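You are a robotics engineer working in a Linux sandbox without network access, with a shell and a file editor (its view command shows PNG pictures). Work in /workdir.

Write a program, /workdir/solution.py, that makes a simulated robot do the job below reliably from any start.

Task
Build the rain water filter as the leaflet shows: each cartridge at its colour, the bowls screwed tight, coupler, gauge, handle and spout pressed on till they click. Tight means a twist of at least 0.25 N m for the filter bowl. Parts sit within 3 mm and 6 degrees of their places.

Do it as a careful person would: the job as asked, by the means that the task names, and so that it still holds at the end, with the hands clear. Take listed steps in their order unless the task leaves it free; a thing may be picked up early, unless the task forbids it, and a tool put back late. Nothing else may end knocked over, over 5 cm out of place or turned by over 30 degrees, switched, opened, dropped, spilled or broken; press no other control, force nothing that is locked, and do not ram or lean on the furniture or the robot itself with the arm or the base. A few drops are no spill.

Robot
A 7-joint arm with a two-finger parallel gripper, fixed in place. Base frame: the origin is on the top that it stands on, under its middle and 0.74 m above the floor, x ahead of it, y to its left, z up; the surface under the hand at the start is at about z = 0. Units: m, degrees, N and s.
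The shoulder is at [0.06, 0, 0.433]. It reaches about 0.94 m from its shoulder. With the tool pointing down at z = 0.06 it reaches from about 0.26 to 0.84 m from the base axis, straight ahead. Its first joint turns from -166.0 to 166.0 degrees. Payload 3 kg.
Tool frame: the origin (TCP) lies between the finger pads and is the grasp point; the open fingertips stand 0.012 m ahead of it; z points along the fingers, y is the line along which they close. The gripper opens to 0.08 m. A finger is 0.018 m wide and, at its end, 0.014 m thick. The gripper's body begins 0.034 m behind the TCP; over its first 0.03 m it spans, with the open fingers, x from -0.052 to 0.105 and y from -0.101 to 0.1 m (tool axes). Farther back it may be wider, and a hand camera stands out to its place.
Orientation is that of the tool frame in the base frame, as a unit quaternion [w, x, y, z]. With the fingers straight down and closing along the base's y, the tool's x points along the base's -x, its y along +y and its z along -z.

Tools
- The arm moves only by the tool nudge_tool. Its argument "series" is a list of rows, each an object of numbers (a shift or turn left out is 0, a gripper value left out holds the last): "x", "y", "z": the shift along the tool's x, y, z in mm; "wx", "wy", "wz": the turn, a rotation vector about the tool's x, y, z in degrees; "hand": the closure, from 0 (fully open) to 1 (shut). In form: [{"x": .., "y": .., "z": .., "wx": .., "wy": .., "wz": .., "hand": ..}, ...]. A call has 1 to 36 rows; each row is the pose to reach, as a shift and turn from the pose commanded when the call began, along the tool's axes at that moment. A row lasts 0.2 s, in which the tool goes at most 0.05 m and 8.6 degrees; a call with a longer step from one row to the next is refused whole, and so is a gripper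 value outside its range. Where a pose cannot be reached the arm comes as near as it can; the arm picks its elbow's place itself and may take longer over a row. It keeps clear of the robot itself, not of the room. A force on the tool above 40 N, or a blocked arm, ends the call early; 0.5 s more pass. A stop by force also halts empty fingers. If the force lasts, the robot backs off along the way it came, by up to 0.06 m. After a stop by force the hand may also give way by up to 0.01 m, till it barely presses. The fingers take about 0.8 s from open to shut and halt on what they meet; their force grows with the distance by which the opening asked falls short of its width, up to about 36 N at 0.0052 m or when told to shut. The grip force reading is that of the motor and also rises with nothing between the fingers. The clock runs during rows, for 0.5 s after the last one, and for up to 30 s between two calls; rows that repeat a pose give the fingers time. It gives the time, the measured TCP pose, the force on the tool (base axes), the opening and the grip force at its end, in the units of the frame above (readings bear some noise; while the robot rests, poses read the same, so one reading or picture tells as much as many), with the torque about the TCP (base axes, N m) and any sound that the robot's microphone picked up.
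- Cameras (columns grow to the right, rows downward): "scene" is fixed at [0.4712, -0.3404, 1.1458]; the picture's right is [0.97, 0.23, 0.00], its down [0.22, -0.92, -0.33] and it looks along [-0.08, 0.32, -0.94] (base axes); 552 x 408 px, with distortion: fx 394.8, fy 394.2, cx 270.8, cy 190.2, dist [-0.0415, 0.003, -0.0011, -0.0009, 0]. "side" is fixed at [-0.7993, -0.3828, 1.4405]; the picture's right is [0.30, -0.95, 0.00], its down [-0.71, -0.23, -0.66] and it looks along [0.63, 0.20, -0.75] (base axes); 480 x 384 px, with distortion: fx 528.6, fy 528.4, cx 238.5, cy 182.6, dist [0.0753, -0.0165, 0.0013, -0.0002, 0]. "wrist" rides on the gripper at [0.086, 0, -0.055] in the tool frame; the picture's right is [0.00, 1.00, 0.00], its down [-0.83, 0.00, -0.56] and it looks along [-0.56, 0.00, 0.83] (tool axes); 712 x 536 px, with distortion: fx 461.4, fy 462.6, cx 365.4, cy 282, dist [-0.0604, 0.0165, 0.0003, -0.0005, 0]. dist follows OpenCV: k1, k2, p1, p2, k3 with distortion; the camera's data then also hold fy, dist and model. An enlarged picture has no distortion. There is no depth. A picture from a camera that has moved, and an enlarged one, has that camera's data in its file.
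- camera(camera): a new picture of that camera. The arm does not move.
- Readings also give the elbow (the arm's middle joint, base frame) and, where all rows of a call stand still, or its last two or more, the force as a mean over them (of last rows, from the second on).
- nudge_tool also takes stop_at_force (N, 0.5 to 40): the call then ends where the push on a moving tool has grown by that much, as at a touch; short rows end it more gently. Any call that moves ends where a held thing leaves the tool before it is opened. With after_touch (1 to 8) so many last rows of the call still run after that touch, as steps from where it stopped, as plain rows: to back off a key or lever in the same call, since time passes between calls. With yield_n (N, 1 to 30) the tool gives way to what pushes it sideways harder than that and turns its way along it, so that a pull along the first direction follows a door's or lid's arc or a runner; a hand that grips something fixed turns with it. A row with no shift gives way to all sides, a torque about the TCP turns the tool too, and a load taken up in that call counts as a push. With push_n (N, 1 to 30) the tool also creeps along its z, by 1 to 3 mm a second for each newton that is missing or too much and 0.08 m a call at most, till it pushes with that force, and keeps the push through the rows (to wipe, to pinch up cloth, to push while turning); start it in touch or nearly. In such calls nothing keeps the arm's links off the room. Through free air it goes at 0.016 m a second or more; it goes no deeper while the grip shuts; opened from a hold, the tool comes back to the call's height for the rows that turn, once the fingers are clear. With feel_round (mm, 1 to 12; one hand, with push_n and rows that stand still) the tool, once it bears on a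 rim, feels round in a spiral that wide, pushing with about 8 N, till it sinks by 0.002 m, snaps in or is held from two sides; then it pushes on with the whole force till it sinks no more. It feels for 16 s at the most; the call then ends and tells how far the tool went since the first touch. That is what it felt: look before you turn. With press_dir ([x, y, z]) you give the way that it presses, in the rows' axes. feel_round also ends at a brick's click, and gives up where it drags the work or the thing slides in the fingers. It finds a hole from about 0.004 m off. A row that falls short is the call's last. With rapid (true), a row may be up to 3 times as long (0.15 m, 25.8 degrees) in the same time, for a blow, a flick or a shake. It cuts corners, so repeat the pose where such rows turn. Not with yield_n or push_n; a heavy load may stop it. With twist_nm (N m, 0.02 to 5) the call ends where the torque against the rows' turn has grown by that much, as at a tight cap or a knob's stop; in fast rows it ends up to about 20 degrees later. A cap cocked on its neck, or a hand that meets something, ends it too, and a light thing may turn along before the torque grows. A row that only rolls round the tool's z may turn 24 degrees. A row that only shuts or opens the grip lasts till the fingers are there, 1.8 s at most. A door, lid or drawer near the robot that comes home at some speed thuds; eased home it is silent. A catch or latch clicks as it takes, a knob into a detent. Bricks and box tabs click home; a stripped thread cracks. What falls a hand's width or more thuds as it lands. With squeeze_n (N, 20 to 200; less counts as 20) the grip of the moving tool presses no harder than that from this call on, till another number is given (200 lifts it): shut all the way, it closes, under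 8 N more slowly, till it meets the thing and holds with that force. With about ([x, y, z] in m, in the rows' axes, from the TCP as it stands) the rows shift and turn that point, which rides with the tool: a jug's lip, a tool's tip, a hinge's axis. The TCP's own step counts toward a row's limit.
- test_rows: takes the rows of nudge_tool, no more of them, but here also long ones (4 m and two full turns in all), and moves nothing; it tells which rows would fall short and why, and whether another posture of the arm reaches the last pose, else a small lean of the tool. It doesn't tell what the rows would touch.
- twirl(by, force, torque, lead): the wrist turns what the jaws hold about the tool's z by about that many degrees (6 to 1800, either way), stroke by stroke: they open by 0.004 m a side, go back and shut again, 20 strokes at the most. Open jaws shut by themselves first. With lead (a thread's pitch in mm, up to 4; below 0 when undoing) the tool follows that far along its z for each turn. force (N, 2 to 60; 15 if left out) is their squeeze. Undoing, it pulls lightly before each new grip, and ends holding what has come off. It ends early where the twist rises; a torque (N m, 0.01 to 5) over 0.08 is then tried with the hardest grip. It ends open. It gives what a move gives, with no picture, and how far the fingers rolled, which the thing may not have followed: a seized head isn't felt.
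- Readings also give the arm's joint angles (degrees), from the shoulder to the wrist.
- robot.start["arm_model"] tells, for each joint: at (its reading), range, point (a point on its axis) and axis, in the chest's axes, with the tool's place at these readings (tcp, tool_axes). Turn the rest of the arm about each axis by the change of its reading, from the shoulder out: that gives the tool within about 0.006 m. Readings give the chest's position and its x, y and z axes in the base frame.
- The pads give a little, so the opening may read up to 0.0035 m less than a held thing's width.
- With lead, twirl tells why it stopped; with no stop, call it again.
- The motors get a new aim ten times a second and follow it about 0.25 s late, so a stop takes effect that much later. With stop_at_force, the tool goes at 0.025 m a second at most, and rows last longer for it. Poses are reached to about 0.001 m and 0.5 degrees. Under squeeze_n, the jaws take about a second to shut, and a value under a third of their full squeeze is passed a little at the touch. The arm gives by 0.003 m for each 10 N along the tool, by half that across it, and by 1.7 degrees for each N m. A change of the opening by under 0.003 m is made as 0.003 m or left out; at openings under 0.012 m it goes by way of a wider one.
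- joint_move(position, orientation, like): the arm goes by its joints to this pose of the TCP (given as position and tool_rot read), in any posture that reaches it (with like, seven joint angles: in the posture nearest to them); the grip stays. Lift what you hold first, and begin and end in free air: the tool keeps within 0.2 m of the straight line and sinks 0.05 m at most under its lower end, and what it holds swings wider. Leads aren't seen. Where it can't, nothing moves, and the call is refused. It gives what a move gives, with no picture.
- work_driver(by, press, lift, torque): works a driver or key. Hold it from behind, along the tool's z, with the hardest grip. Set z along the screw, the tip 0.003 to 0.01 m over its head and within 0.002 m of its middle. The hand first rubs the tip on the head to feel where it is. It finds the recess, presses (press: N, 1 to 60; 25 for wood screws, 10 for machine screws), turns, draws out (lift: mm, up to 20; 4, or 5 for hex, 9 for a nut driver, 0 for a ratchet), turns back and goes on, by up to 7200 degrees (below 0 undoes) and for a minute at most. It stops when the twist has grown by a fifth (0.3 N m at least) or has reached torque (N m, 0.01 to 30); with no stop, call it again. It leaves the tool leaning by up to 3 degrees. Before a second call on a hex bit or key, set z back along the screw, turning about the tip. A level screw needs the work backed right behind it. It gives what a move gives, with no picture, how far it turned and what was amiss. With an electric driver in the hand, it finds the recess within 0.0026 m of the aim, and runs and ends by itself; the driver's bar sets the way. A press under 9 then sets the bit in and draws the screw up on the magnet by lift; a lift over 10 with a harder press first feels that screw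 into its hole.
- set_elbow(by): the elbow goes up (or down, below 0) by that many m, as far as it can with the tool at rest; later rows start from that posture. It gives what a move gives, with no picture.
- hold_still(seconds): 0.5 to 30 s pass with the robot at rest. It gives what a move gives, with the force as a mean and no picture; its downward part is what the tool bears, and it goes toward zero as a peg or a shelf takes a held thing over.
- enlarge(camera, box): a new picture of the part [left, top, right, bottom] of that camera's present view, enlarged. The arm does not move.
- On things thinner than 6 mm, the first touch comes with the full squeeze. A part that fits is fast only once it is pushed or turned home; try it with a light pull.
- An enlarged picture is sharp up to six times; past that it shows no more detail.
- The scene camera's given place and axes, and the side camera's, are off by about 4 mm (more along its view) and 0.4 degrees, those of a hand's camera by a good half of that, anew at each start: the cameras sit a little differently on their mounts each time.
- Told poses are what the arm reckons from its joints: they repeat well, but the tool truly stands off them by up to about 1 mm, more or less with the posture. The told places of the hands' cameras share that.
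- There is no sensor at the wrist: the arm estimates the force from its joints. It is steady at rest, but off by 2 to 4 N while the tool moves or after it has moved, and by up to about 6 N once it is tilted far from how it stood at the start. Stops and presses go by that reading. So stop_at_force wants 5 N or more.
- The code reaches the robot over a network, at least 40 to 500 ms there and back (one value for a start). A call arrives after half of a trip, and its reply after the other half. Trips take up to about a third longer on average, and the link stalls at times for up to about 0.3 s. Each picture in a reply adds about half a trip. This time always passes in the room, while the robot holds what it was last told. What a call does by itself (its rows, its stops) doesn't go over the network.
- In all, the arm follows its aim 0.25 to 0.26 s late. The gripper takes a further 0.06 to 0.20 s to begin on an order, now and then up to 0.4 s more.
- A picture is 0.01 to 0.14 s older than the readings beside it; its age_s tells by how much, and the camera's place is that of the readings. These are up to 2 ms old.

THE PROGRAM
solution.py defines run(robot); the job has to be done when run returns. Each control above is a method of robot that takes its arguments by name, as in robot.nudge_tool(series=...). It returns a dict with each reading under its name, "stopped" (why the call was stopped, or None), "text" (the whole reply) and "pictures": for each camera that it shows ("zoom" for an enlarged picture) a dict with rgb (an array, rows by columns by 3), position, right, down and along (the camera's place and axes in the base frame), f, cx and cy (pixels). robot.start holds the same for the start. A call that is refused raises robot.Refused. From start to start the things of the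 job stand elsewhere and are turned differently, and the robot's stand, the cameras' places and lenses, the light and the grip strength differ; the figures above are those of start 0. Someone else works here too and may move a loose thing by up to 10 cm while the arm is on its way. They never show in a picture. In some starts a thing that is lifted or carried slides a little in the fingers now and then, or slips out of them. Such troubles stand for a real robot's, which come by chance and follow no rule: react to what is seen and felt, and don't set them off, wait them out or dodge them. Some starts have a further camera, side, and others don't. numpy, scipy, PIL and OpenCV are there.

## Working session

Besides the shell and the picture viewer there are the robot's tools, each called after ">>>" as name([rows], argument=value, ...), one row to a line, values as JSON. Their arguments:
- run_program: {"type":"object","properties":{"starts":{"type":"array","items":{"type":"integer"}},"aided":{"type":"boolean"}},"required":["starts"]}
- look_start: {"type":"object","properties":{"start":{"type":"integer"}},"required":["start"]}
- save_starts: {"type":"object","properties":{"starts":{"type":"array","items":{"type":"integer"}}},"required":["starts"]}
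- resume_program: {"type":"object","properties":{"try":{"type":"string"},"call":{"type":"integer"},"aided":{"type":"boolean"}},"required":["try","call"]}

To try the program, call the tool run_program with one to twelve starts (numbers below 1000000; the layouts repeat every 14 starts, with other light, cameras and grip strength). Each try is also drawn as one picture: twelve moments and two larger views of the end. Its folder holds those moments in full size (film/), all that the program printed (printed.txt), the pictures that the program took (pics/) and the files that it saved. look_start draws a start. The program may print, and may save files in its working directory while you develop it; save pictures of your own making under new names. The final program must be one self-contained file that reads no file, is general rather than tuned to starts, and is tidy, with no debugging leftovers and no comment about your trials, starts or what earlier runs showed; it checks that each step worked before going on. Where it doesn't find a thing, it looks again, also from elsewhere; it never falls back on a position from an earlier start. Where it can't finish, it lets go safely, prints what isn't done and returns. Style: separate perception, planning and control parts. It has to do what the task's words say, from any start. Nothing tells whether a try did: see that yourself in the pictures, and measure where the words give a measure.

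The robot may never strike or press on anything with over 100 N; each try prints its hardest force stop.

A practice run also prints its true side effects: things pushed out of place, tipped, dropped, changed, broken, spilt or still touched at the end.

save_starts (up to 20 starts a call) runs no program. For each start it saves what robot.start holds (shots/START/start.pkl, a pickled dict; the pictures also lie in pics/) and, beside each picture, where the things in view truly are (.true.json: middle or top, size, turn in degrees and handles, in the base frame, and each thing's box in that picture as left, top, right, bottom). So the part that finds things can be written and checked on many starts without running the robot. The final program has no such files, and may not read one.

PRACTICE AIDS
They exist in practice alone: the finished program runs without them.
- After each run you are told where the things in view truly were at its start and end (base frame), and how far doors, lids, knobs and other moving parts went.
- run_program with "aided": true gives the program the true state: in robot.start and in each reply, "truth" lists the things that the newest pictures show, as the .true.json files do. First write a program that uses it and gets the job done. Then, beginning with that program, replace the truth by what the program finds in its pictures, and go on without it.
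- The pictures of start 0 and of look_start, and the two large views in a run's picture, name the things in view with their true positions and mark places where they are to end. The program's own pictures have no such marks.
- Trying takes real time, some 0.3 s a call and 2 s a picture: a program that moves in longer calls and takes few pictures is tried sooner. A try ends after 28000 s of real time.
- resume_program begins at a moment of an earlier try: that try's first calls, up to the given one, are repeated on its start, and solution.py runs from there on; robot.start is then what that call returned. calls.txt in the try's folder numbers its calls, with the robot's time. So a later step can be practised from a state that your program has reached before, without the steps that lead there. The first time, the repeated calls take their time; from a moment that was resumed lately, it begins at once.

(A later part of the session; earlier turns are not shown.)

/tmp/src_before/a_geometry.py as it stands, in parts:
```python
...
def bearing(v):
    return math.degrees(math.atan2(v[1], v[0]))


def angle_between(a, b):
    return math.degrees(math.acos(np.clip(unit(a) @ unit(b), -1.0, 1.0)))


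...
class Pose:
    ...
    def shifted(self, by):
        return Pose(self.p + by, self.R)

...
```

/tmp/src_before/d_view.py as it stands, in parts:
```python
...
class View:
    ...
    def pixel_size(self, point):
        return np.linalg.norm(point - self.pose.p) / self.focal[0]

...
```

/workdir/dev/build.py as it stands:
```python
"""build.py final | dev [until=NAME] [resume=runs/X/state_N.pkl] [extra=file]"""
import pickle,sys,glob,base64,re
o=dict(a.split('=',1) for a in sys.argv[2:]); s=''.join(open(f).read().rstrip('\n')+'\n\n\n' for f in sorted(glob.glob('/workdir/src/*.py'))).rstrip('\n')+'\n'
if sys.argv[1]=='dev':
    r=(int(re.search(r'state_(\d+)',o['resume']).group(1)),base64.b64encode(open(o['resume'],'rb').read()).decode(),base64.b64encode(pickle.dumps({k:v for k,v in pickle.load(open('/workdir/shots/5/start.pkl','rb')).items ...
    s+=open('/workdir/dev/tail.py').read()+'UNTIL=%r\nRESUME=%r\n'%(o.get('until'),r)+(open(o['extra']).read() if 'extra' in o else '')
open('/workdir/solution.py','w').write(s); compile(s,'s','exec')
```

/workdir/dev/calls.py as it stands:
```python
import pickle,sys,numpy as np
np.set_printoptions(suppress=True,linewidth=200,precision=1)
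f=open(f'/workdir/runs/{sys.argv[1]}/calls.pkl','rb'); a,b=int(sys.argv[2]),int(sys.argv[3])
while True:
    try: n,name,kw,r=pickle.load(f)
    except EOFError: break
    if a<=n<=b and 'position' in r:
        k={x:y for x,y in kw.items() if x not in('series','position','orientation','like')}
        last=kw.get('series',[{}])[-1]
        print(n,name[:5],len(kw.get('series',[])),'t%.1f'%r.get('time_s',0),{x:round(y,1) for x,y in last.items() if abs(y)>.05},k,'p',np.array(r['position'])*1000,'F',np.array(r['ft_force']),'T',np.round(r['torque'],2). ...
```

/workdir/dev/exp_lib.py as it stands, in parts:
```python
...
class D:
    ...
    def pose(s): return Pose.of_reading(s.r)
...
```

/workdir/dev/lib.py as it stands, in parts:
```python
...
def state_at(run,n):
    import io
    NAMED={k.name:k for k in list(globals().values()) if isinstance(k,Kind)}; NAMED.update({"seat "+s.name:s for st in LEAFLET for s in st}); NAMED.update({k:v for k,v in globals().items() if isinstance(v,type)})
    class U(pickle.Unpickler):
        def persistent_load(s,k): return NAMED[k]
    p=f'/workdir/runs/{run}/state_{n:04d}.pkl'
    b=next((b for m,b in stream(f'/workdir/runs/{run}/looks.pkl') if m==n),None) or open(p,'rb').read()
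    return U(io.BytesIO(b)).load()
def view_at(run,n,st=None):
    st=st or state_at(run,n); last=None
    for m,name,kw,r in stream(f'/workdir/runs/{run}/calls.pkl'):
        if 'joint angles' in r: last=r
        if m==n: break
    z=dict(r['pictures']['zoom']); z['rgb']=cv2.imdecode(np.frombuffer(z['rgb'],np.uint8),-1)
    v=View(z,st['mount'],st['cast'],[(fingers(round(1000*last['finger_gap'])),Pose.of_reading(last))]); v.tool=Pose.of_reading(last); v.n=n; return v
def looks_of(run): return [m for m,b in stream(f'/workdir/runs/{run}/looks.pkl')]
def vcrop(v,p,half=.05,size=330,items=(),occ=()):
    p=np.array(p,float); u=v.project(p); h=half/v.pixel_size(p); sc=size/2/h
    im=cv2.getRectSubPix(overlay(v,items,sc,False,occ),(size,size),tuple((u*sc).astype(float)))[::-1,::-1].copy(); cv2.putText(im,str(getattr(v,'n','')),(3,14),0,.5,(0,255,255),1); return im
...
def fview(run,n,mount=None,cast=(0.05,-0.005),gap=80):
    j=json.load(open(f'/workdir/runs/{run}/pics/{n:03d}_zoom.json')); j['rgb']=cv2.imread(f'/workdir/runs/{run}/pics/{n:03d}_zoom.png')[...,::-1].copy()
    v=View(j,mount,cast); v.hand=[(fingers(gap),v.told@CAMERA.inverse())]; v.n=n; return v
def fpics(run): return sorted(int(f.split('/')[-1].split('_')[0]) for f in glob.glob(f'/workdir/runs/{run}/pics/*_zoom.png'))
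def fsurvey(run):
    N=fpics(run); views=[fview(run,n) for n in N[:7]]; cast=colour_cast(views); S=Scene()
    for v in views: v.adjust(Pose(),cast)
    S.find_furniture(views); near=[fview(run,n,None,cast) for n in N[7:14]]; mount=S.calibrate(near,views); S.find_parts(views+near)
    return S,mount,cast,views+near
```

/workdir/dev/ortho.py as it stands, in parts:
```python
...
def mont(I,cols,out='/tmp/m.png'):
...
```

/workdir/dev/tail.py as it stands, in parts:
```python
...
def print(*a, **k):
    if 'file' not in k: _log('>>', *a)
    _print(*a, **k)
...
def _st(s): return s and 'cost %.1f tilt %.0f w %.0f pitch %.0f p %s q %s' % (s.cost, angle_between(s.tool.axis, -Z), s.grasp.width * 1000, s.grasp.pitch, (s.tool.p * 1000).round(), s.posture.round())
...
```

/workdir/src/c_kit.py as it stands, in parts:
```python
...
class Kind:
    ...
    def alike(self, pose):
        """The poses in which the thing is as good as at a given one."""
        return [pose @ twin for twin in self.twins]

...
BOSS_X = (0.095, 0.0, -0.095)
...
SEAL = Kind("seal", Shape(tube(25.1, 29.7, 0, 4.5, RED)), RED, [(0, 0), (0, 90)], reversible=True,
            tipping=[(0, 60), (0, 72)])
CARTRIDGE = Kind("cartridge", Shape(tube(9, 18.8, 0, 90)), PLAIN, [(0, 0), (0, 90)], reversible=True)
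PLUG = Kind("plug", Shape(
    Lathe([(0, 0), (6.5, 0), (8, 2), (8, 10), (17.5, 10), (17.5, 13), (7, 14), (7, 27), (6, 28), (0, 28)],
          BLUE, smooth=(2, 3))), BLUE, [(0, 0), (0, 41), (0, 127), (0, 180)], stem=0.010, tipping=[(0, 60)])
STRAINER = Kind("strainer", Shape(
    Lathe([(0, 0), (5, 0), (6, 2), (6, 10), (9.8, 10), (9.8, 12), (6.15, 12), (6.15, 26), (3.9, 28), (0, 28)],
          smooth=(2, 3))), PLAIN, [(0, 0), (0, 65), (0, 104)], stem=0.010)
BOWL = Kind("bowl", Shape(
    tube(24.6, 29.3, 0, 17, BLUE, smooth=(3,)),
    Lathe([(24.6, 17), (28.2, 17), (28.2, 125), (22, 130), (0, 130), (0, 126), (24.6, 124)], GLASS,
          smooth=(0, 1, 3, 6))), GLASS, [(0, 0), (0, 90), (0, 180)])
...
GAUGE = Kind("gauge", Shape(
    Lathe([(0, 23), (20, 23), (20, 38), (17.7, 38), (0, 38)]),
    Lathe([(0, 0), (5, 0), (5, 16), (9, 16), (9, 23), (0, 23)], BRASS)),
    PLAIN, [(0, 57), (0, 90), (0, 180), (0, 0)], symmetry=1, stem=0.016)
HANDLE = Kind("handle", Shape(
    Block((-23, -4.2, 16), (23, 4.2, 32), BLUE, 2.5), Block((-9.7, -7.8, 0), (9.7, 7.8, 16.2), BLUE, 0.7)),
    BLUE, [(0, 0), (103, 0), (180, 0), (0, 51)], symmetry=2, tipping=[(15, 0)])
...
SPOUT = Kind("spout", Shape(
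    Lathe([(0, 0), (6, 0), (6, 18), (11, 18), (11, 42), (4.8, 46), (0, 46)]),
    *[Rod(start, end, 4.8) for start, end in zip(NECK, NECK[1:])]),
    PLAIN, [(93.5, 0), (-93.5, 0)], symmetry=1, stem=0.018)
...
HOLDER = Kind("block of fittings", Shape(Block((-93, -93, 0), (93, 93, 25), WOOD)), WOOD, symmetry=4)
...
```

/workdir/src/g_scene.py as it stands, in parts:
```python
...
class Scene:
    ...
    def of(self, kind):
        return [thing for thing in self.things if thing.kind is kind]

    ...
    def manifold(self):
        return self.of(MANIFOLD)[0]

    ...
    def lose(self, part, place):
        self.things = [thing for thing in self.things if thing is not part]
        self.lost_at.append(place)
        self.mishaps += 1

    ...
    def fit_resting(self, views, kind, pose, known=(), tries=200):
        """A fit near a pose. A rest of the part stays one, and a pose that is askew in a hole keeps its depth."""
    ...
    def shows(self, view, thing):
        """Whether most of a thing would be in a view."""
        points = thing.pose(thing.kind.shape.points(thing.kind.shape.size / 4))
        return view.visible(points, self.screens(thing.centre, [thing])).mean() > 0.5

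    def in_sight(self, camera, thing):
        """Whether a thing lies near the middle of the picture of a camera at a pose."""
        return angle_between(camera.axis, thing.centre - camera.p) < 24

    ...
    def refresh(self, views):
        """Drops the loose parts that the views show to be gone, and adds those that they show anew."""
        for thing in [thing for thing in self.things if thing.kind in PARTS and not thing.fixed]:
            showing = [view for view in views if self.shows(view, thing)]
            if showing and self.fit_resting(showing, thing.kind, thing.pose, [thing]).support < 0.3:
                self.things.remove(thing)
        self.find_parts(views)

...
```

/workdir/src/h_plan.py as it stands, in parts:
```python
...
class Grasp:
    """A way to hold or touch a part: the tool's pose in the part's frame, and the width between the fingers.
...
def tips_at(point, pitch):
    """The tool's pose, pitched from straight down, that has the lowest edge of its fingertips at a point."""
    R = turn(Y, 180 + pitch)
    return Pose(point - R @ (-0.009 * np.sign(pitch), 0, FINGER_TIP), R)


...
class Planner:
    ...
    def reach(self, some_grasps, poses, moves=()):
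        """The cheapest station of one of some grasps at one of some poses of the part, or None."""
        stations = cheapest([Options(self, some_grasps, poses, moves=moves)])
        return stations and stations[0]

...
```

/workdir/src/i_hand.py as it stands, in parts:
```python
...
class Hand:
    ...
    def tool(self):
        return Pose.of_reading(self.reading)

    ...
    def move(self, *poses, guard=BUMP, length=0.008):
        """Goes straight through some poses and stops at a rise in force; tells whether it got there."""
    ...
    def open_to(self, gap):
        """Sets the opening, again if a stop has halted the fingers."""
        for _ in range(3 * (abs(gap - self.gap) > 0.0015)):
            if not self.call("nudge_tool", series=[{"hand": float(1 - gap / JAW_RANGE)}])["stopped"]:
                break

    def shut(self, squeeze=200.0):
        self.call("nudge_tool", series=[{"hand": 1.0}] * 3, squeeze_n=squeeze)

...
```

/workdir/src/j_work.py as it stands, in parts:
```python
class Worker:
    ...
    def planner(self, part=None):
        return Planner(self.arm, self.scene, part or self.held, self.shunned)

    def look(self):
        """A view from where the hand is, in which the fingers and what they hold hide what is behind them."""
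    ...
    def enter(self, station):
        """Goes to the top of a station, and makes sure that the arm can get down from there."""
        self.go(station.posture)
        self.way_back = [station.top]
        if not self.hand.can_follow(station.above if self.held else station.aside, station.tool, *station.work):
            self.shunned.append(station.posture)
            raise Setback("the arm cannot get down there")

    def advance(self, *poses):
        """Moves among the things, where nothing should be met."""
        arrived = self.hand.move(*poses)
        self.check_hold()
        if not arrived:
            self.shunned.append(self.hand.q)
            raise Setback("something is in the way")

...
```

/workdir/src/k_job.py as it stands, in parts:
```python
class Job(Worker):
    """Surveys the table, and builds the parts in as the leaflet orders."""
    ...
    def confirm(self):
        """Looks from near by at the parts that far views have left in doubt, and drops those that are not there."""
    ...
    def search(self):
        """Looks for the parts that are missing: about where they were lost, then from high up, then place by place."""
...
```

```bash
cd /workdir && cat > /tmp/a.py <<'E'
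exec(open('/workdir/dev/lib.py').read())
run='043_start131'
S,mount,cast,V=fsurvey(run)
S.things=[t for t in S.things if t.kind not in (PLUG,STRAINER,SEAL,BOWL,CARTRIDGE)]
for n in fpics(run)[14:]:
    v=fview(run,n,mount,cast,40)
    s=''
    for k in (GAUGE,SPOUT,HANDLE):
        t=S.of(k)[0]
        if S.shows(v,t): s+=' %s %.2f'%(k.name,S.fit_resting([v],k,t.pose,[t]).support)+('*' if S.in_sight(v.pose,t) and v.pixel_size(t.centre)<.0008 else '')
    if s: print(n,(v.pose.p*1000).round(),s)
E
python /tmp/a.py
```

```text
64 [ -75. -456.  238.]  gauge 0.47 handle 0.72*
67 [ 100. -562.  263.]  spout 0.35* handle 0.65*
70 [ -73. -481.  781.]  gauge 0.43 spout 0.69 handle 0.60
73 [ 226. -470.  780.]  gauge 0.49 spout 0.51 handle 0.63
75 [ 467. -290.  780.]  spout 0.17
414 [ 346. -162.  194.]  gauge 0.50* handle 0.63*
428 [517. 207. 276.]  gauge 0.12 handle 0.01
430 [514. 207. 214.]  gauge 0.13 handle 0.21
447 [516. 207. 276.]  gauge 0.51 handle 0.54
480 [467. 157. 221.]  gauge 0.32 handle 0.50
659 [478. 163. 388.]  gauge 0.50 spout 0.67 handle 0.58
661 [478. 163. 268.]  gauge 0.42 handle 0.59
670 [477. 162. 390.]  gauge 0.55 spout 0.63 handle 0.57
720 [ -59. -382.  194.]  gauge 0.50* spout 0.45* handle 0.81*
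737 [ 206. -551.  169.]  gauge 0.63
779 [ 294. -295.  169.]  gauge 0.53* handle 0.75
781 [ 293. -295.  129.]  gauge 0.54* handle 0.73
792 [614. 228. 189.]  gauge 0.59
815 [  98. -165.  216.]  gauge 0.81* handle 0.79*
818 [  -5. -184.  239.]  gauge 0.72* handle 0.79*
820 [ 205. -135.  238.]  gauge 0.57* handle 0.70*
824 [ 254. -344.  239.]  gauge 0.60* spout 0.30 handle 0.71*
829 [  76. -339.  269.]  gauge 0.65* spout 0.32* handle 0.47*
834 [  50. -217.  270.]  gauge 0.80* handle 0.74*
836 [ 151. -180.  270.]  gauge 0.76* handle 0.61*
839 [ 255. -344.  238.]  gauge 0.58* spout 0.31 handle 0.72*
843 [  78. -339.  270.]  gauge 0.64* spout 0.33* handle 0.57*
850 [  50. -216.  270.]  gauge 0.81* spout 0.41 handle 0.76*
852 [ 152. -180.  270.]  gauge 0.84* handle 0.63*
```

```bash
cd /workdir && cat > /tmp/a.py <<'E'
exec(open('/workdir/dev/lib.py').read())
run='043_start131'
S,mount,cast,V=fsurvey(run)
N=fpics(run); print(N[14:32])
def st(): return [(t.kind.name,(t.pose.p*1000).round().tolist(),round(angle_between(t.pose.axis,Z)),round(bearing(t.pose.R[:,0])),t.doubtful) for t in S.things if t.kind in (GAUGE,SPOUT,STRAINER)]
ims=[]
for n in [n for n in N[14:] if n<69]:
    v=fview(run,n,mount,cast,80)
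    for t in [t for t in S.things if t.doubtful and S.in_sight(v.pose,t) and v.pixel_size(t.centre)<.0008]:
        S.confirm(v,t); print(n,'confirm',t.kind.name)
    print(n,st()) if n>60 else 0
    if n in (64,67): ims.append(vcrop(v,S.of(HOLDER)[0].centre,.16,600,[t.body for t in S.things if t.kind in (GAUGE,SPOUT)]))
W=[fview(run,n,mount,cast,80) for n in N if 69<n<90][:7]; print([w.n for w in W])
S.refresh(W); print(st())
mont(ims,2)
E
python /tmp/a.py
```

```text
[54, 57, 59, 64, 67, 70, 73, 75, 77, 80, 82, 85, 93, 95, 109, 112, 118, 125]
54 confirm bowl
57 confirm cartridge
57 confirm cartridge
59 confirm cartridge
64 confirm strainer
64 confirm spout
64 [('gauge', [118.0, -248.0, 8.0], 0, -132, np.True_), ('strainer', [35.0, -351.0, -0.0], 0, 1, False), ('spout', [122.0, -337.0, 7.0], 0, -133, np.True_)]
67 confirm spout
67 [('gauge', [118.0, -248.0, 8.0], 0, -132, np.True_), ('strainer', [35.0, -351.0, -0.0], 0, 1, False)]
[70, 73, 75, 77, 80, 82, 85]
[('gauge', [118.0, -248.0, 8.0], 0, -132, np.True_), ('strainer', [35.0, -351.0, -0.0], 0, 1, False), ('spout', [122.0, -337.0, 7.0], 0, -132, np.False_)]
```

View /tmp/m.png

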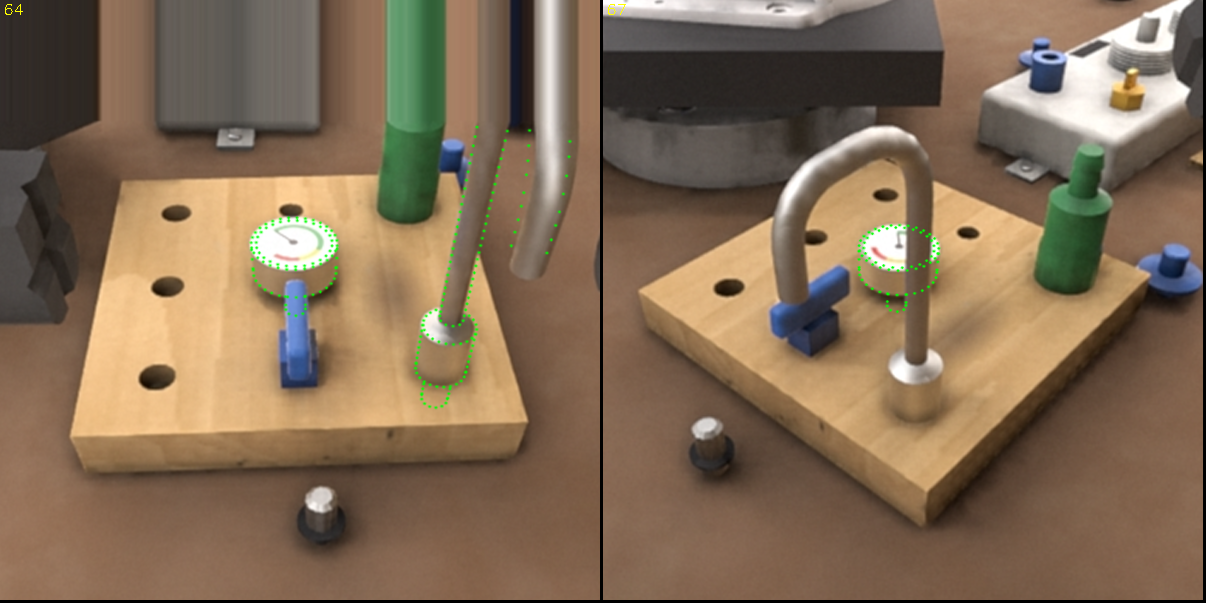

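```bash
cd /workdir && grep -v "correction\|refused" runs/042_start105/log.txt | sed -n '/===== seal/,$p' | cut -c1-130 | head -120
```

```text
  98  308 ===== seal 3 [829 MB]
 103  315 enter cost 1.0 tilt 15 w 5 pitch 15 p [336.  73.  30.] q [   1.    2.   13.  166.    7.   26. -173.]
 104  316 find_again seal [339.5  45.6  15.9] d [ 0.5 -0.1  0.1] tilt 0
 106  319 find_again seal [339.6  45.7  16.1] d [0.1 0.1 0.2] tilt 0
 109  323 shut gap 3.5 force 41.1
 121  341 enter cost 1.8 tilt 15 w 5 pitch 15 p [211.  52.  72.] q [  36.   18.  -30.  159. -153.  -23.  -21.]
 122  342 fit_held seal 0.78 d [-1.9  0.4  0.4] [-0.8 11.1  0.5]
 122  342 >> seal 3: it has shifted in the fingers
 123  344 ===== seal 3 [829 MB]
 125  346 enter cost 2.8 tilt 26 w 5 pitch 26 p [216.  52.  72.] q [  18.   34.  -13.  147. -157.  -28.  -17.]
 126  347 fit_held seal 0.77 d [ 1.2 -0.5 -1.1] [ 0.1  0.2 -0.2]
 128  351 fit_held seal 0.72 d [-0.5 -0.   0.4] [ 0.1 -0.1  0. ]
 130  357 nudge_tool STOP stopped in row 28: the force on the tool changed by as much as was ask None F [0.0, -0.7, 1.9] p [0.2163
 133  360 height_at seal 14.5
 144  369 enter cost 2.5 tilt 15 w 52 pitch 15 p [209.  23.  58.] q [-16.  18.  34. 160. 156. -22.  27.]
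 147  373 nudge_tool STOP stopped in row 12: the force on the tool changed by as much as was ask None F [0.2, -0.2, 3.9] p [0.2098
 154  381 press limit 30.0 load [-0.1  2.9 30.8] over floor 14.4
 156  383 press limit 36.0 load [-0.3  3.9 37.6] over floor 14.3
 162  392 height_at seal 6.8
 162  392 >> seal 3: it is not yet home
 162  392 ===== seal 3 [829 MB]
 163  393 height_at seal 6.6
 172  399 enter cost 2.5 tilt 15 w 52 pitch 15 p [209.  23.  58.] q [  44.   19.  -41.  160. -154.  -23.  -37.]
 175  404 nudge_tool STOP stopped in row 19: the force on the tool changed by as much as was ask None F [-0.1, -0.3, 2.6] p [0.209
 180  409 press limit 30.0 load [ 2.5 -3.9 32.9] over floor 14.7
 182  411 press limit 36.0 load [ 0.9 -1.9 36.2] over floor 14.6
 188  419 height_at seal None
 192  423 height_at seal 0.6
 192  423 >> seal 3: it is not yet home
 192  423 ===== seal 3 [829 MB]
 193  424 height_at seal 1.0
 201  431 enter cost 2.9 tilt 15 w 52 pitch 15 p [209.  26.  58.] q [-46.  24.  59. 162. 144. -23.  63.]
 204  436 nudge_tool STOP stopped in row 18: the force on the tool changed by as much as was ask None F [0.2, -0.5, 2.9] p [0.2101
 209  442 press limit 30.0 load [ 3.   3.8 31. ] over floor 14.9
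 211  443 nudge_tool STOP stopped in row 2: the force on the tool passed its limit at 44 N (the  None F [0.4, -0.1, 6.1] p [0.2097
 211  443 press limit 36.0 load [1.9 1.3 3.5] over floor 15.4
 214  447 height_at seal None
 218  451 height_at seal 0.5
 218  451 >> seal 3: it is not yet home
 218  451 ===== seal 3 [829 MB]
 219  452 height_at seal 0.9
 225  457 enter cost 3.2 tilt 45 w 52 pitch 45 p [216.  24.  59.] q [ -8.   4.   7. 169.  12.  52.   3.]
 228  462 nudge_tool STOP stopped in row 19: the force on the tool changed by as much as was ask None F [-0.1, -1.1, 2.7] p [0.216
 233  469 press limit 30.0 load [-4.   1.5 33.6] over floor 14.1
 234  470 press limit 36.0 load [-4.5  1.7 38. ] over floor 14.0
 241  480 height_at seal 7.5
 241  480 >> seal 3: it is not yet home
 241  480 ===== seal 2 [829 MB]
 247  486 enter cost 0.2 tilt 0 w 5 pitch 0 p [369. 157.  28.] q [  28.    7.   -1.  164.    1.    9. -101.]
 248  487 find_again seal [348.1 140.1  16. ] d [ 0.2 -0.1  0.3] tilt 0
 250  490 find_again seal [348.3 139.8  15.9] d [ 0.2 -0.3 -0.1] tilt 0
 253  494 shut gap 4.4 force 41.5
 265  509 enter cost 1.6 tilt 0 w 5 pitch 0 p [214. 147.  70.] q [ 24.  11.  29. 159. 153. -12.  79.]
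 266  510 fit_held seal 0.75 d [ 0.1 -0.6 -0.3] [ 0.3 -0.7 -0. ]
 268  515 fit_held seal 0.71 d [-1.1  0.8  0.6] [-0.5 -0.2  0.1]
 270  518 fit_held seal 0.71 d [-0.1  0.3  0.8] [-0.3 -0.1 -0. ]
 272  525 nudge_tool STOP stopped in row 30: the force on the tool changed by as much as was ask None F [-0.5, -1.4, 2.1] p [0.216
 275  529 height_at seal 13.9
 279  531 enter cost 2.1 tilt 0 w 52 pitch 0 p [214. 120.  56.] q [ 20.   9.  27. 162. 156. -11.  71.]
 282  536 nudge_tool STOP stopped in row 13: the force on the tool changed by as much as was ask None F [0.2, -0.5, 2.3] p [0.2146
 291  551 press limit 30.0 load [-0.4  1.3 31.9] over floor 6.5
 296  562 height_at seal -0.8
 296  562 ===== seal 1 [829 MB]
 302  567 enter cost 1.3 tilt 0 w 5 pitch 0 p [350. -67.  28.] q [ 81.  26. -73. 165.  76.  25.  67.]
 303  568 find_again seal [333.7 -46.3  16.1] d [3.5 2.6 0.2] tilt 0
 305  572 find_again seal [333.9 -46.5  15.8] d [ 0.2 -0.3 -0.2] tilt 0
 308  576 shut gap 4.4 force 41.0
 317  593 enter cost 1.5 tilt 0 w 5 pitch 0 p [214. 242.  70.] q [ 39.  19.  25. 145. 155. -19. -93.]
 318  594 fit_held seal 0.19 d [ 0.  -0.3 -1.8] [-0.4  8.9  0. ]
 319  595 nudge_tool STOP stopped in row 1: the held thing left the tool; the commanded pose is  None F [-0.8, -1.4, 2.8] p [0.214
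 319  595 >> seal 1: it has slipped out of the fingers
 320  595 ===== seal 1 [829 MB]
 325  604 study seal [221. 214.  52.] doubt True shade 0.00
 325  604 find_parts missing []
 327  608 find_again seal [220.5 213.9  51.2] d [0.9 0.1 0.9] tilt 25
 327  608 study seal [221. 214.  53.] doubt False shade 0.00
 327  608 >> seal 1: the hand cannot get at it
 327  608 ===== seal 1 [829 MB]
 329  610 find_again seal [222.6 212.1  50.3] d [ 2.1 -1.8 -0.9] tilt 25
 329  610 study seal [224. 212.  52.] doubt False shade 0.00
 329  610 >> seal 1: the hand cannot get at it
 329  610 ===== seal 1 [829 MB]
 333  614 find_again seal [220.6 214.5  52.1] d [-2.   2.4  1.8] tilt 25
 333  614 study seal [221. 214.  54.] doubt False shade 0.00
 333  614 >> seal 1: the hand cannot get at it
 333  614 ===== seal 1 [829 MB]
 335  618 find_again seal [220.  213.8  51.3] d [-0.5 -0.7 -0.8] tilt 25
 335  618 study seal [221. 214.  53.] doubt False shade 0.00
 335  618 >> seal 1: the hand cannot get at it
 335  618 ===== seal 3 [829 MB]
 336  620 height_at seal 0.2
 343  624 enter cost 2.5 tilt 15 w 52 pitch 15 p [209.  23.  58.] q [-16.  18.  34. 160. 156. -22.  27.]
 346  629 nudge_tool STOP stopped in row 14: the force on the tool changed by as much as was ask None F [-1.4, -1.1, 2.2] p [0.209
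 352  636 press limit 30.0 load [ 0.7  4.8 31.1] over floor 14.9
 354  639 press limit 36.0 load [ 2.6  3.1 37.1] over floor 14.8
 361  649 height_at seal 6.6
 361  649 >> seal 3: it is not yet home
 361  649 ===== seal 3 [829 MB]
 362  651 height_at seal 6.6
 372  659 enter cost 2.5 tilt 15 w 52 pitch 15 p [209.  23.  58.] q [  44.   19.  -41.  160. -154.  -23.  -37.]
 375  664 nudge_tool STOP stopped in row 18: the force on the tool changed by as much as was ask None F [0.2, -1.1, 3.9] p [0.2091
 380  669 press limit 30.0 load [ 1.3 -1.2 29.3] over floor 14.2
 384  672 press limit 36.0 load [ 1.5 -2.1 34.9] over floor 13.4
 391  682 height_at seal 5.1
 391  682 >> seal 3: it is not yet home
 391  682 >> GIVEN UP seal 3
 391  682 ===== withdrawing [829 MB]
 391  682 ===== withdrawing [829 MB]
 395  686 >> Not done: seal 1, seal 3, cartridge 1, cartridge 2, cartridge 3, plug 1, plug 2, plug 3, bowl 1, bowl 2, bowl 3, stra
 395  686 end
```

```bash
cd /workdir && cat > /tmp/a.py <<'E'
exec(open('/workdir/dev/lib.py').read())
run='042_start105'
ims=[]
for n in (133,162,192,218,241,336,361,391,327,329,333,335):
    st=state_at(run,n); v=view_at(run,n,st); M=st['scene'].manifold.pose
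    p=M([BOSS_X[0 if 326<n<336 else 2],0,.05])
    ims.append(vcrop(v,p,.045,330,[]))
mont(ims,4)
E
python /tmp/a.py; python dev/calls.py 042_start105 143 157 | cut -c1-170
```

```text
143 joint 0 t303.1 {} {} p [208.1  23.  163.9] F [ 1.2 -1.3  1.8] T [0.26, 0.03, -0.01] gap 52.0  
146 nudge 14 t308.1 {'x': 21.8, 'z': 78.7, 'wx': 0.1, 'wy': -0.4, 'wz': -0.2} {'stop_at_force': 11.0} p [209.4  23.   82.4] F [ 0.9 -0.8  4.1] T [0.15, 0.04, 0.04] gap 52
147 nudge 27 t311.2 {'x': 6.4, 'y': -0.2, 'z': 24.3, 'wx': 0.1, 'wy': 0.3, 'wz': 0.3} {'stop_at_force': 6.0} p [209.8  23.7  73.8] F [ 0.2 -0.2  3.9] T [0.24, -0.02, 0.04
148 nudge 6 t313.0 {'x': 0.5, 'z': 1.9} {} p [209.7  23.6  73.6] F [-0.1  0.1  9.7] T [0.24, -0.03, 0.04] gap 52.0  
149 nudge 7 t315.0 {'x': 0.4, 'z': 2.9} {} p [209.4  23.5  71.9] F [ 1.2  1.3 12.3] T [0.27, -0.11, 0.03] gap 52.0  
150 nudge 7 t317.0 {'x': 0.4, 'z': 2.9} {} p [209.   23.6  69.1] F [-0.5  0.7 11.9] T [0.11, -0.13, 0.1] gap 52.2  
151 nudge 7 t319.1 {'x': 0.4, 'z': 2.9} {} p [208.5  23.2  67. ] F [-1.8  0.4 15.7] T [0.26, -0.19, -0.01] gap 52.0  
152 nudge 7 t321.1 {'x': 0.4, 'z': 2.9} {} p [208.4  23.2  66.8] F [ 1.5  0.8 25.1] T [0.27, -0.28, -0.03] gap 52.0  
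153 nudge 7 t323.1 {'x': 0.4, 'z': 2.9} {} p [208.5  23.2  66.6] F [ 1.   2.1 35. ] T [0.27, -0.32, -0.03] gap 52.0  
154 nudge 2 t324.1 {} {} p [208.5  23.2  66.6] F [ 0.8  2.1 34.9] T [0.26, -0.34, -0.03] gap 52.0  
155 nudge 5 t325.8 {'x': 0.2, 'z': 1.8} {} p [208.5  23.2  66.6] F [ 0.7  2.6 38.3] T [0.26, -0.35, -0.02] gap 52.0  
156 nudge 3 t327.0 {'x': 0.1, 'z': 0.8} {} p [208.5  23.2  66.5] F [ 0.6  3.1 41.7] T [0.26, -0.35, -0.03] gap 52.0  
157 nudge 14 t330.4 {'x': -0.8, 'y': -0.3, 'z': -6.0} {} p [208.5  23.2  66.7] F [ 0.4 -1.7 21.9] T [0.19, -0.24, 0.01] gap 52.0  
```

View /tmp/m.png

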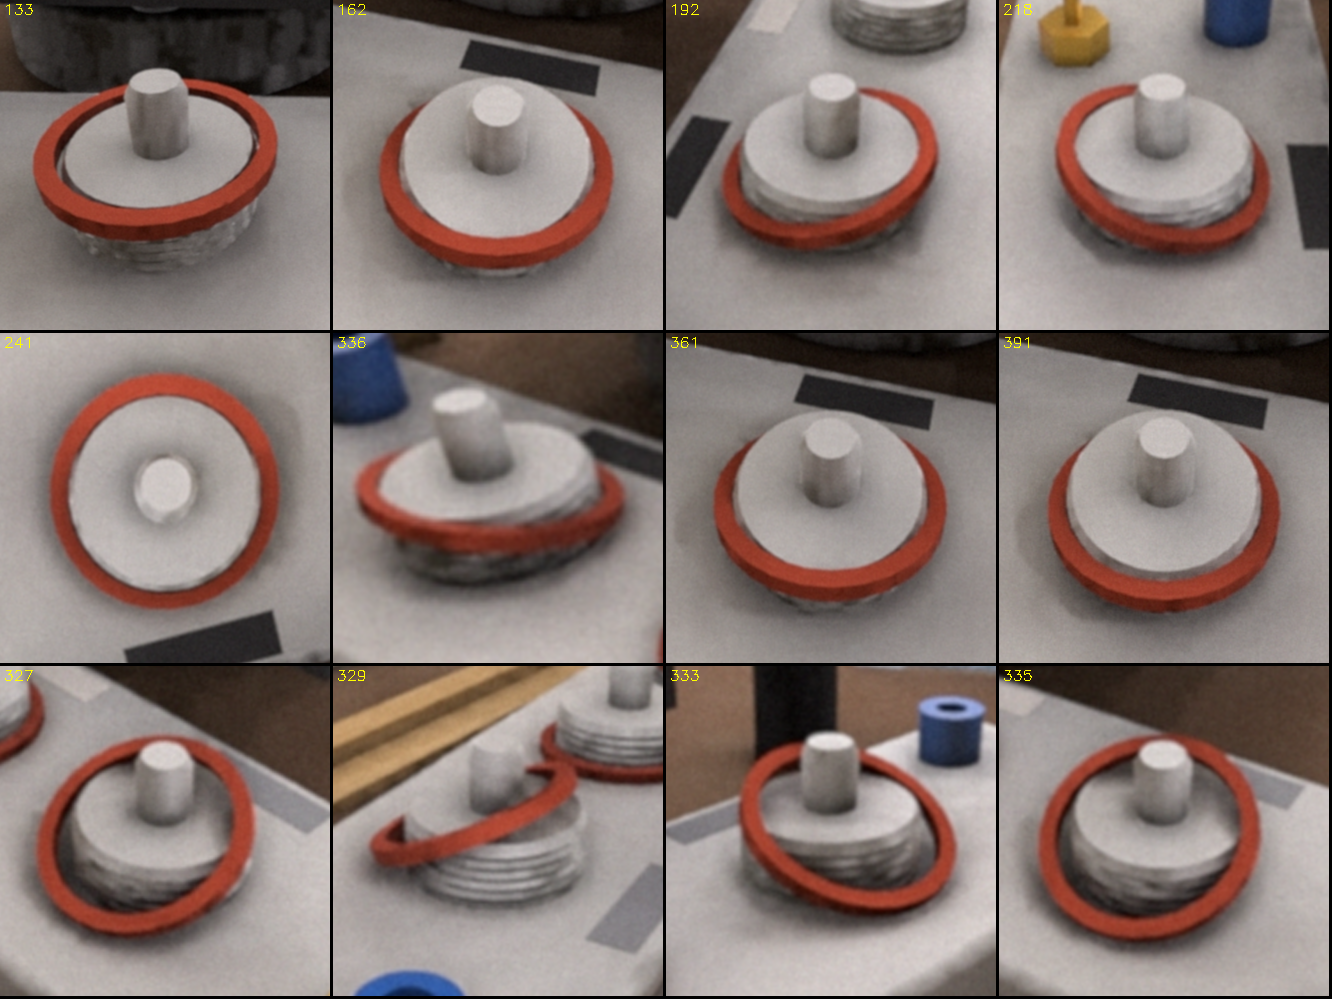

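```bash
cd /workdir && cat > /tmp/x.py <<'E'

def _work(s):
    seal=[t for t in s.scene.of(SEAL) if not t.fixed][0]
    G=[Grasp(tips_at(0*Z,p),0.0594,abs(p)/15,opening=0.07,slack=0.003,inserts=False) for p in range(-45,46,15)]
    st=s.planner(seal).reach(G,SEAL.alike(seal.pose)); print(_st(st), st.tool.R[:,1])
    s.hand.open_to(0.07); s.enter(st); s.look(); s.advance(st.aside,st.tool); s.look()
    for g in (0.058,0.054,0.050):
        s.hand.open_to(g); print(g,s.hand.gap,s.hand.reading['grip_force']); s.look()
    s.hand.open_to(0.054)
    print(s.hand.move(st.tool.shifted(0.05*Z),guard=20), s.hand.gap,s.hand.reading['grip_force']); s.look()
    for g in (0.048,0.04,0.03):
        s.hand.open_to(g); print(g,s.hand.gap,s.hand.reading['grip_force']); s.look()
    s.finish=lambda:None
Job.work=_work
E
ls runs/042_start105 | grep state | tr '\n' ' '; python dev/build.py dev resume=runs/042_start105/state_0335.pkl extra=/tmp/x.py
```

```text
state_0000.pkl state_0072.pkl state_0098.pkl state_0123.pkl state_0162.pkl state_0192.pkl state_0218.pkl state_0241.pkl state_0296.pkl state_0320.pkl state_0327.pkl state_0329.pkl state_0333.pkl state_0335.pkl state_0361.pkl state_0391.pkl 
```

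>>> resume_program(try="042_start105", call=335)

```text
start 105: the program ran to its end; ended at 702 s after 23 calls; force stops 2, the hardest at 46 N; side effects: none; picture: runs/044_start105/film.png
truly, at the start (base frame, m): bowl seal middle [0.349, 0.141, 0.018], turned -95.0 degrees; mesh cartridge middle [0.287, 0.466, 0.045], turned 130.0 degrees; cartridge plug middle [0.414, -0.208, 0.014], turned -113.0 degrees; bowl seal middle [0.34, 0.046, 0.018], turned -95.0 degrees; sediment cartridge middle [0.211, 0.435, 0.045], turned -147.0 degrees; cartridge plug middle [0.247, -0.123, 0.014], turned 128.0 degrees; bowl seal middle [0.331, -0.049, 0.018], turned -95.0 degrees; carbon cartridge middle [0.076, 0.329, 0.045], turned 131.0 degrees; cartridge plug middle [0.368, -0.322, 0.014], turned 23.0 degrees; filter bowl middle [0.041, 0.484, 0.029], turned -150.0 degrees; filter bowl middle [0.211, 0.583, 0.029], turned 49.0 degrees; filter bowl middle [0.439, 0.414, 0.065], turned -102.0 degrees; hose coupler middle [0.232, -0.246, 0.062], turned -111.0 degrees; pressure gauge middle [0.152, -0.283, 0.028], turned -111.0 degrees; tap handle middle [0.13, -0.341, 0.041], turned -111.0 degrees; swan neck spout middle [0.177, -0.39, 0.085], turned -21.0 degrees
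truly, at the end (base frame, m): bowl seal middle [0.215, 0.12, 0.042], turned -44.0 degrees; mesh cartridge middle [0.287, 0.466, 0.045], turned 130.0 degrees; cartridge plug middle [0.414, -0.208, 0.014], turned -113.0 degrees; bowl seal middle [0.215, 0.025, 0.042], turned -100.0 degrees; sediment cartridge middle [0.211, 0.435, 0.045], turned -147.0 degrees; cartridge plug middle [0.002, -0.471, 0.014], turned -83.0 degrees; bowl seal middle [0.271, 0.213, 0.042], turned 14.0 degrees; carbon cartridge middle [0.076, 0.329, 0.045], turned 131.0 degrees; cartridge plug middle [0.368, -0.322, 0.014], turned 23.0 degrees; filter bowl middle [0.041, 0.484, 0.029], turned -150.0 degrees; filter bowl middle [0.211, 0.583, 0.029], turned 49.0 degrees; filter bowl middle [0.439, 0.414, 0.065], turned -102.0 degrees; hose coupler middle [0.232, -0.246, 0.062], turned -111.0 degrees; pressure gauge middle [0.152, -0.283, 0.028], turned -111.0 degrees; tap handle middle [0.13, -0.341, 0.041], turned -111.0 degrees; swan neck spout middle [0.177, -0.39, 0.085], turned -21.0 degrees
cost 1.8 tilt 25 w 59 pitch 0 p [225. 213.  62.] q [ 21.   2.  25. 166.  34.  34.  11.] [-0.0527  0.9972  0.0531]
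0.058 0.0584 0.1
0.054 0.0545 0.1
0.05 0.0506 1.1
True 0.0536 0.0
0.048 0.0476 0.1
0.04 0.0398 0.1
0.03 0.0297 0.1
```

```bash
cd /workdir && cat runs/044_start105/log.txt | cut -c1-150; cat > /tmp/a.py <<'E'
exec(open('/workdir/dev/lib.py').read())
run='044_start105'
ims=[]
for n in looks_of(run):
    st=state_at(run,n); v=view_at(run,n,st); M=st['scene'].manifold.pose
    p=M([BOSS_X[0],0,.06])
    ims.append(vcrop(v,p,.07,330,[]))
mont(ims[:8],4)
E
python /tmp/a.py
```

```text
 336    1 >> cost 1.8 tilt 25 w 59 pitch 0 p [225. 213.  62.] q [ 21.   2.  25. 166.  34.  34.  11.] [-0.0527  0.9972  0.0531]
 340    5 enter cost 1.8 tilt 25 w 59 pitch 0 p [225. 213.  62.] q [ 21.   2.  25. 166.  34.  34.  11.]
 344   10 >> 0.058 0.0584 0.1
 346   11 >> 0.054 0.0545 0.1
 348   12 >> 0.05 0.0506 1.1
 351   15 >> True 0.0536 0.0
 353   16 >> 0.048 0.0476 0.1
 355   18 >> 0.04 0.0398 0.1
 357   19 >> 0.03 0.0297 0.1
 358   20 end
```

View /tmp/m.png

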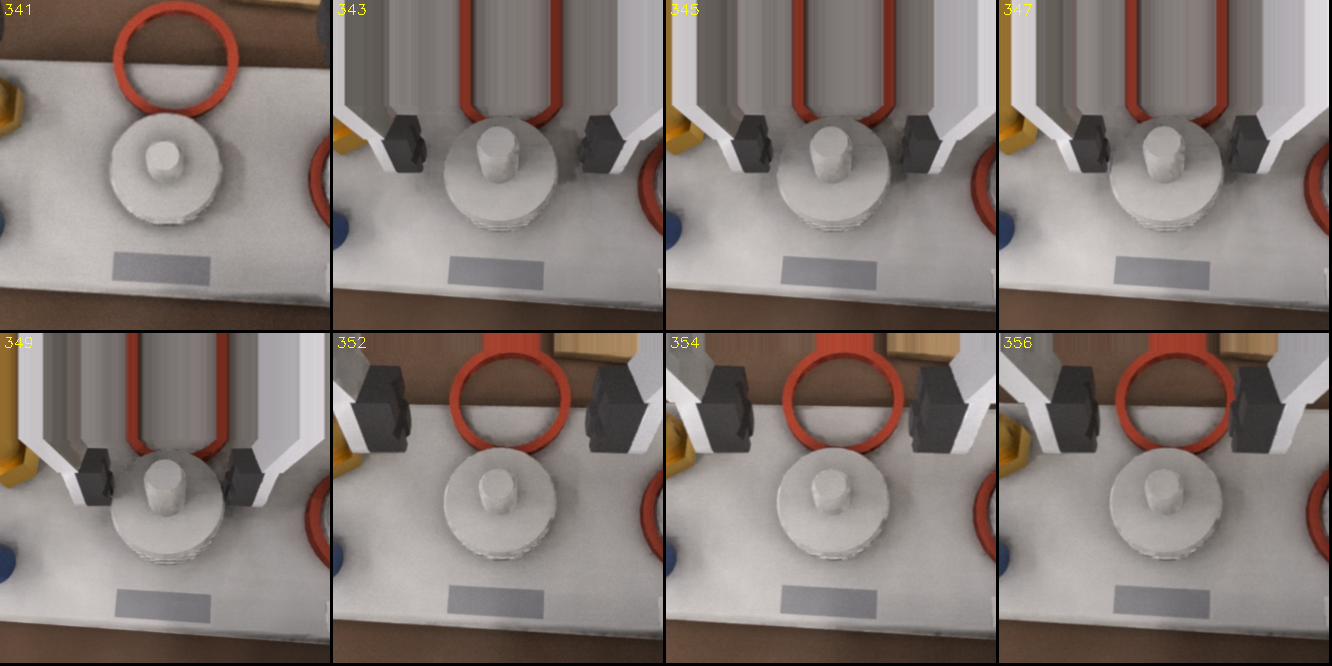

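```bash
cd /workdir && cat > /tmp/x.py <<'E'

def _work(s):
    seal=[t for t in s.scene.of(SEAL) if not t.fixed][0]
    s.scene.lose(seal,seal.centre); s.search()
    seal=[t for t in s.scene.of(SEAL) if not t.fixed][0]
    G=[Grasp(tips_at(0*Z,p),0.0594,abs(p)/15,opening=0.07,slack=0.003,inserts=False) for p in range(-45,46,15)]
    st=s.planner(seal).reach(G,SEAL.alike(seal.pose)); print(_st(st), st.tool.R[:,1])
    s.hand.open_to(0.07); s.enter(st); s.look(); s.advance(st.aside.shifted(.001*Z)); s.look()
    for g in (0.058,0.054):
        s.hand.open_to(g); print(g,s.hand.gap,s.hand.reading['grip_force']); s.look()
    print(s.hand.move(st.tool.shifted(0.03*Z),guard=20), s.hand.gap,s.hand.reading['grip_force']); s.look()
    for g in (0.050,0.046):
        s.hand.open_to(g); print(g,s.hand.gap,s.hand.reading['grip_force']); s.look()
    s.hand.shut(20); print(s.hand.gap,s.hand.reading['grip_force']); s.look()
    s.hand.shut(); print(s.hand.gap,s.hand.reading['grip_force']); s.look()
    s.finish=lambda:None
Job.work=_work
E
python dev/build.py dev resume=runs/042_start105/state_0335.pkl extra=/tmp/x.py
```

```text
(no output)
```

>>> resume_program(try="042_start105", call=335)

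```text
start 105: the program ran to its end; ended at 716 s after 30 calls; force stops 0; side effects: none; picture: runs/045_start105/film.png
truly, at the start (base frame, m): bowl seal middle [0.349, 0.141, 0.018], turned -95.0 degrees; mesh cartridge middle [0.287, 0.466, 0.045], turned 130.0 degrees; cartridge plug middle [0.414, -0.208, 0.014], turned -113.0 degrees; bowl seal middle [0.34, 0.046, 0.018], turned -95.0 degrees; sediment cartridge middle [0.211, 0.435, 0.045], turned -147.0 degrees; cartridge plug middle [0.247, -0.123, 0.014], turned 128.0 degrees; bowl seal middle [0.331, -0.049, 0.018], turned -95.0 degrees; carbon cartridge middle [0.076, 0.329, 0.045], turned 131.0 degrees; cartridge plug middle [0.368, -0.322, 0.014], turned 23.0 degrees; filter bowl middle [0.041, 0.484, 0.029], turned -150.0 degrees; filter bowl middle [0.211, 0.583, 0.029], turned 49.0 degrees; filter bowl middle [0.439, 0.414, 0.065], turned -102.0 degrees; hose coupler middle [0.232, -0.246, 0.062], turned -111.0 degrees; pressure gauge middle [0.152, -0.283, 0.028], turned -111.0 degrees; tap handle middle [0.13, -0.341, 0.041], turned -111.0 degrees; swan neck spout middle [0.177, -0.39, 0.085], turned -21.0 degrees
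truly, at the end (base frame, m): bowl seal middle [0.215, 0.12, 0.042], turned -44.0 degrees; mesh cartridge middle [0.287, 0.466, 0.045], turned 130.0 degrees; cartridge plug middle [0.414, -0.208, 0.014], turned -113.0 degrees; bowl seal middle [0.215, 0.025, 0.042], turned -100.0 degrees; sediment cartridge middle [0.211, 0.435, 0.045], turned -147.0 degrees; cartridge plug middle [0.002, -0.471, 0.014], turned -83.0 degrees; bowl seal middle [0.283, 0.22, 0.03], turned 91.0 degrees; carbon cartridge middle [0.076, 0.329, 0.045], turned 131.0 degrees; cartridge plug middle [0.368, -0.322, 0.014], turned 23.0 degrees; filter bowl middle [0.041, 0.484, 0.029], turned -150.0 degrees; filter bowl middle [0.211, 0.583, 0.029], turned 49.0 degrees; filter bowl middle [0.439, 0.414, 0.065], turned -102.0 degrees; hose coupler middle [0.232, -0.246, 0.062], turned -111.0 degrees; pressure gauge middle [0.152, -0.283, 0.028], turned -111.0 degrees; tap handle middle [0.13, -0.341, 0.041], turned -111.0 degrees; swan neck spout middle [0.177, -0.39, 0.085], turned -21.0 degrees
cost 1.8 tilt 0 w 59 pitch 0 p [270. 213.  52.] q [  64.   20.  -24.  143. -156.  -20.   15.] [ 0.0418 -0.9991 -0.    ]
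0.058 0.0584 0.6
0.054 0.0552 0.2
True 0.0531 0.1
0.05 0.0501 0.0
0.046 0.0462 0.0
0.0007 0.0
0.0007 0.1
```

```bash
cd /workdir && cat runs/045_start105/log.txt | cut -c1-150; cat > /tmp/a.py <<'E'
exec(open('/workdir/dev/lib.py').read())
run='045_start105'
ims=[]
for n in looks_of(run)[-10:-2]:
    st=state_at(run,n); v=view_at(run,n,st); M=st['scene'].manifold.pose
    ims.append(vcrop(v,(.27,.213,.045),.06,330,[]))
mont(ims[:8],4)
E
python /tmp/a.py
```

```text
 340    7 study seal [270. 213.  42.] doubt True shade 0.00
 340    7 find_parts missing []
 342   10 find_again seal [270.2 212.9  39.6] d [ 0.5 -0.  -0.2] tilt 0
 342   10 study seal [270. 213.  42.] doubt False shade 0.00
 342   10 >> cost 1.8 tilt 0 w 59 pitch 0 p [270. 213.  52.] q [  64.   20.  -24.  143. -156.  -20.   15.] [ 0.0418 -0.9991 -0.    ]
 348   15 enter cost 1.8 tilt 0 w 59 pitch 0 p [270. 213.  52.] q [  64.   20.  -24.  143. -156.  -20.   15.]
 352   21 >> 0.058 0.0584 0.6
 354   24 >> 0.054 0.0552 0.2
 356   27 >> True 0.0531 0.1
 358   28 >> 0.05 0.0501 0.0
 360   29 >> 0.046 0.0462 0.0
 362   32 shut gap 0.7 force 0.0
 362   32 >> 0.0007 0.0
 364   33 shut gap 0.7 force 0.1
 364   33 >> 0.0007 0.1
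 365   34 end
```

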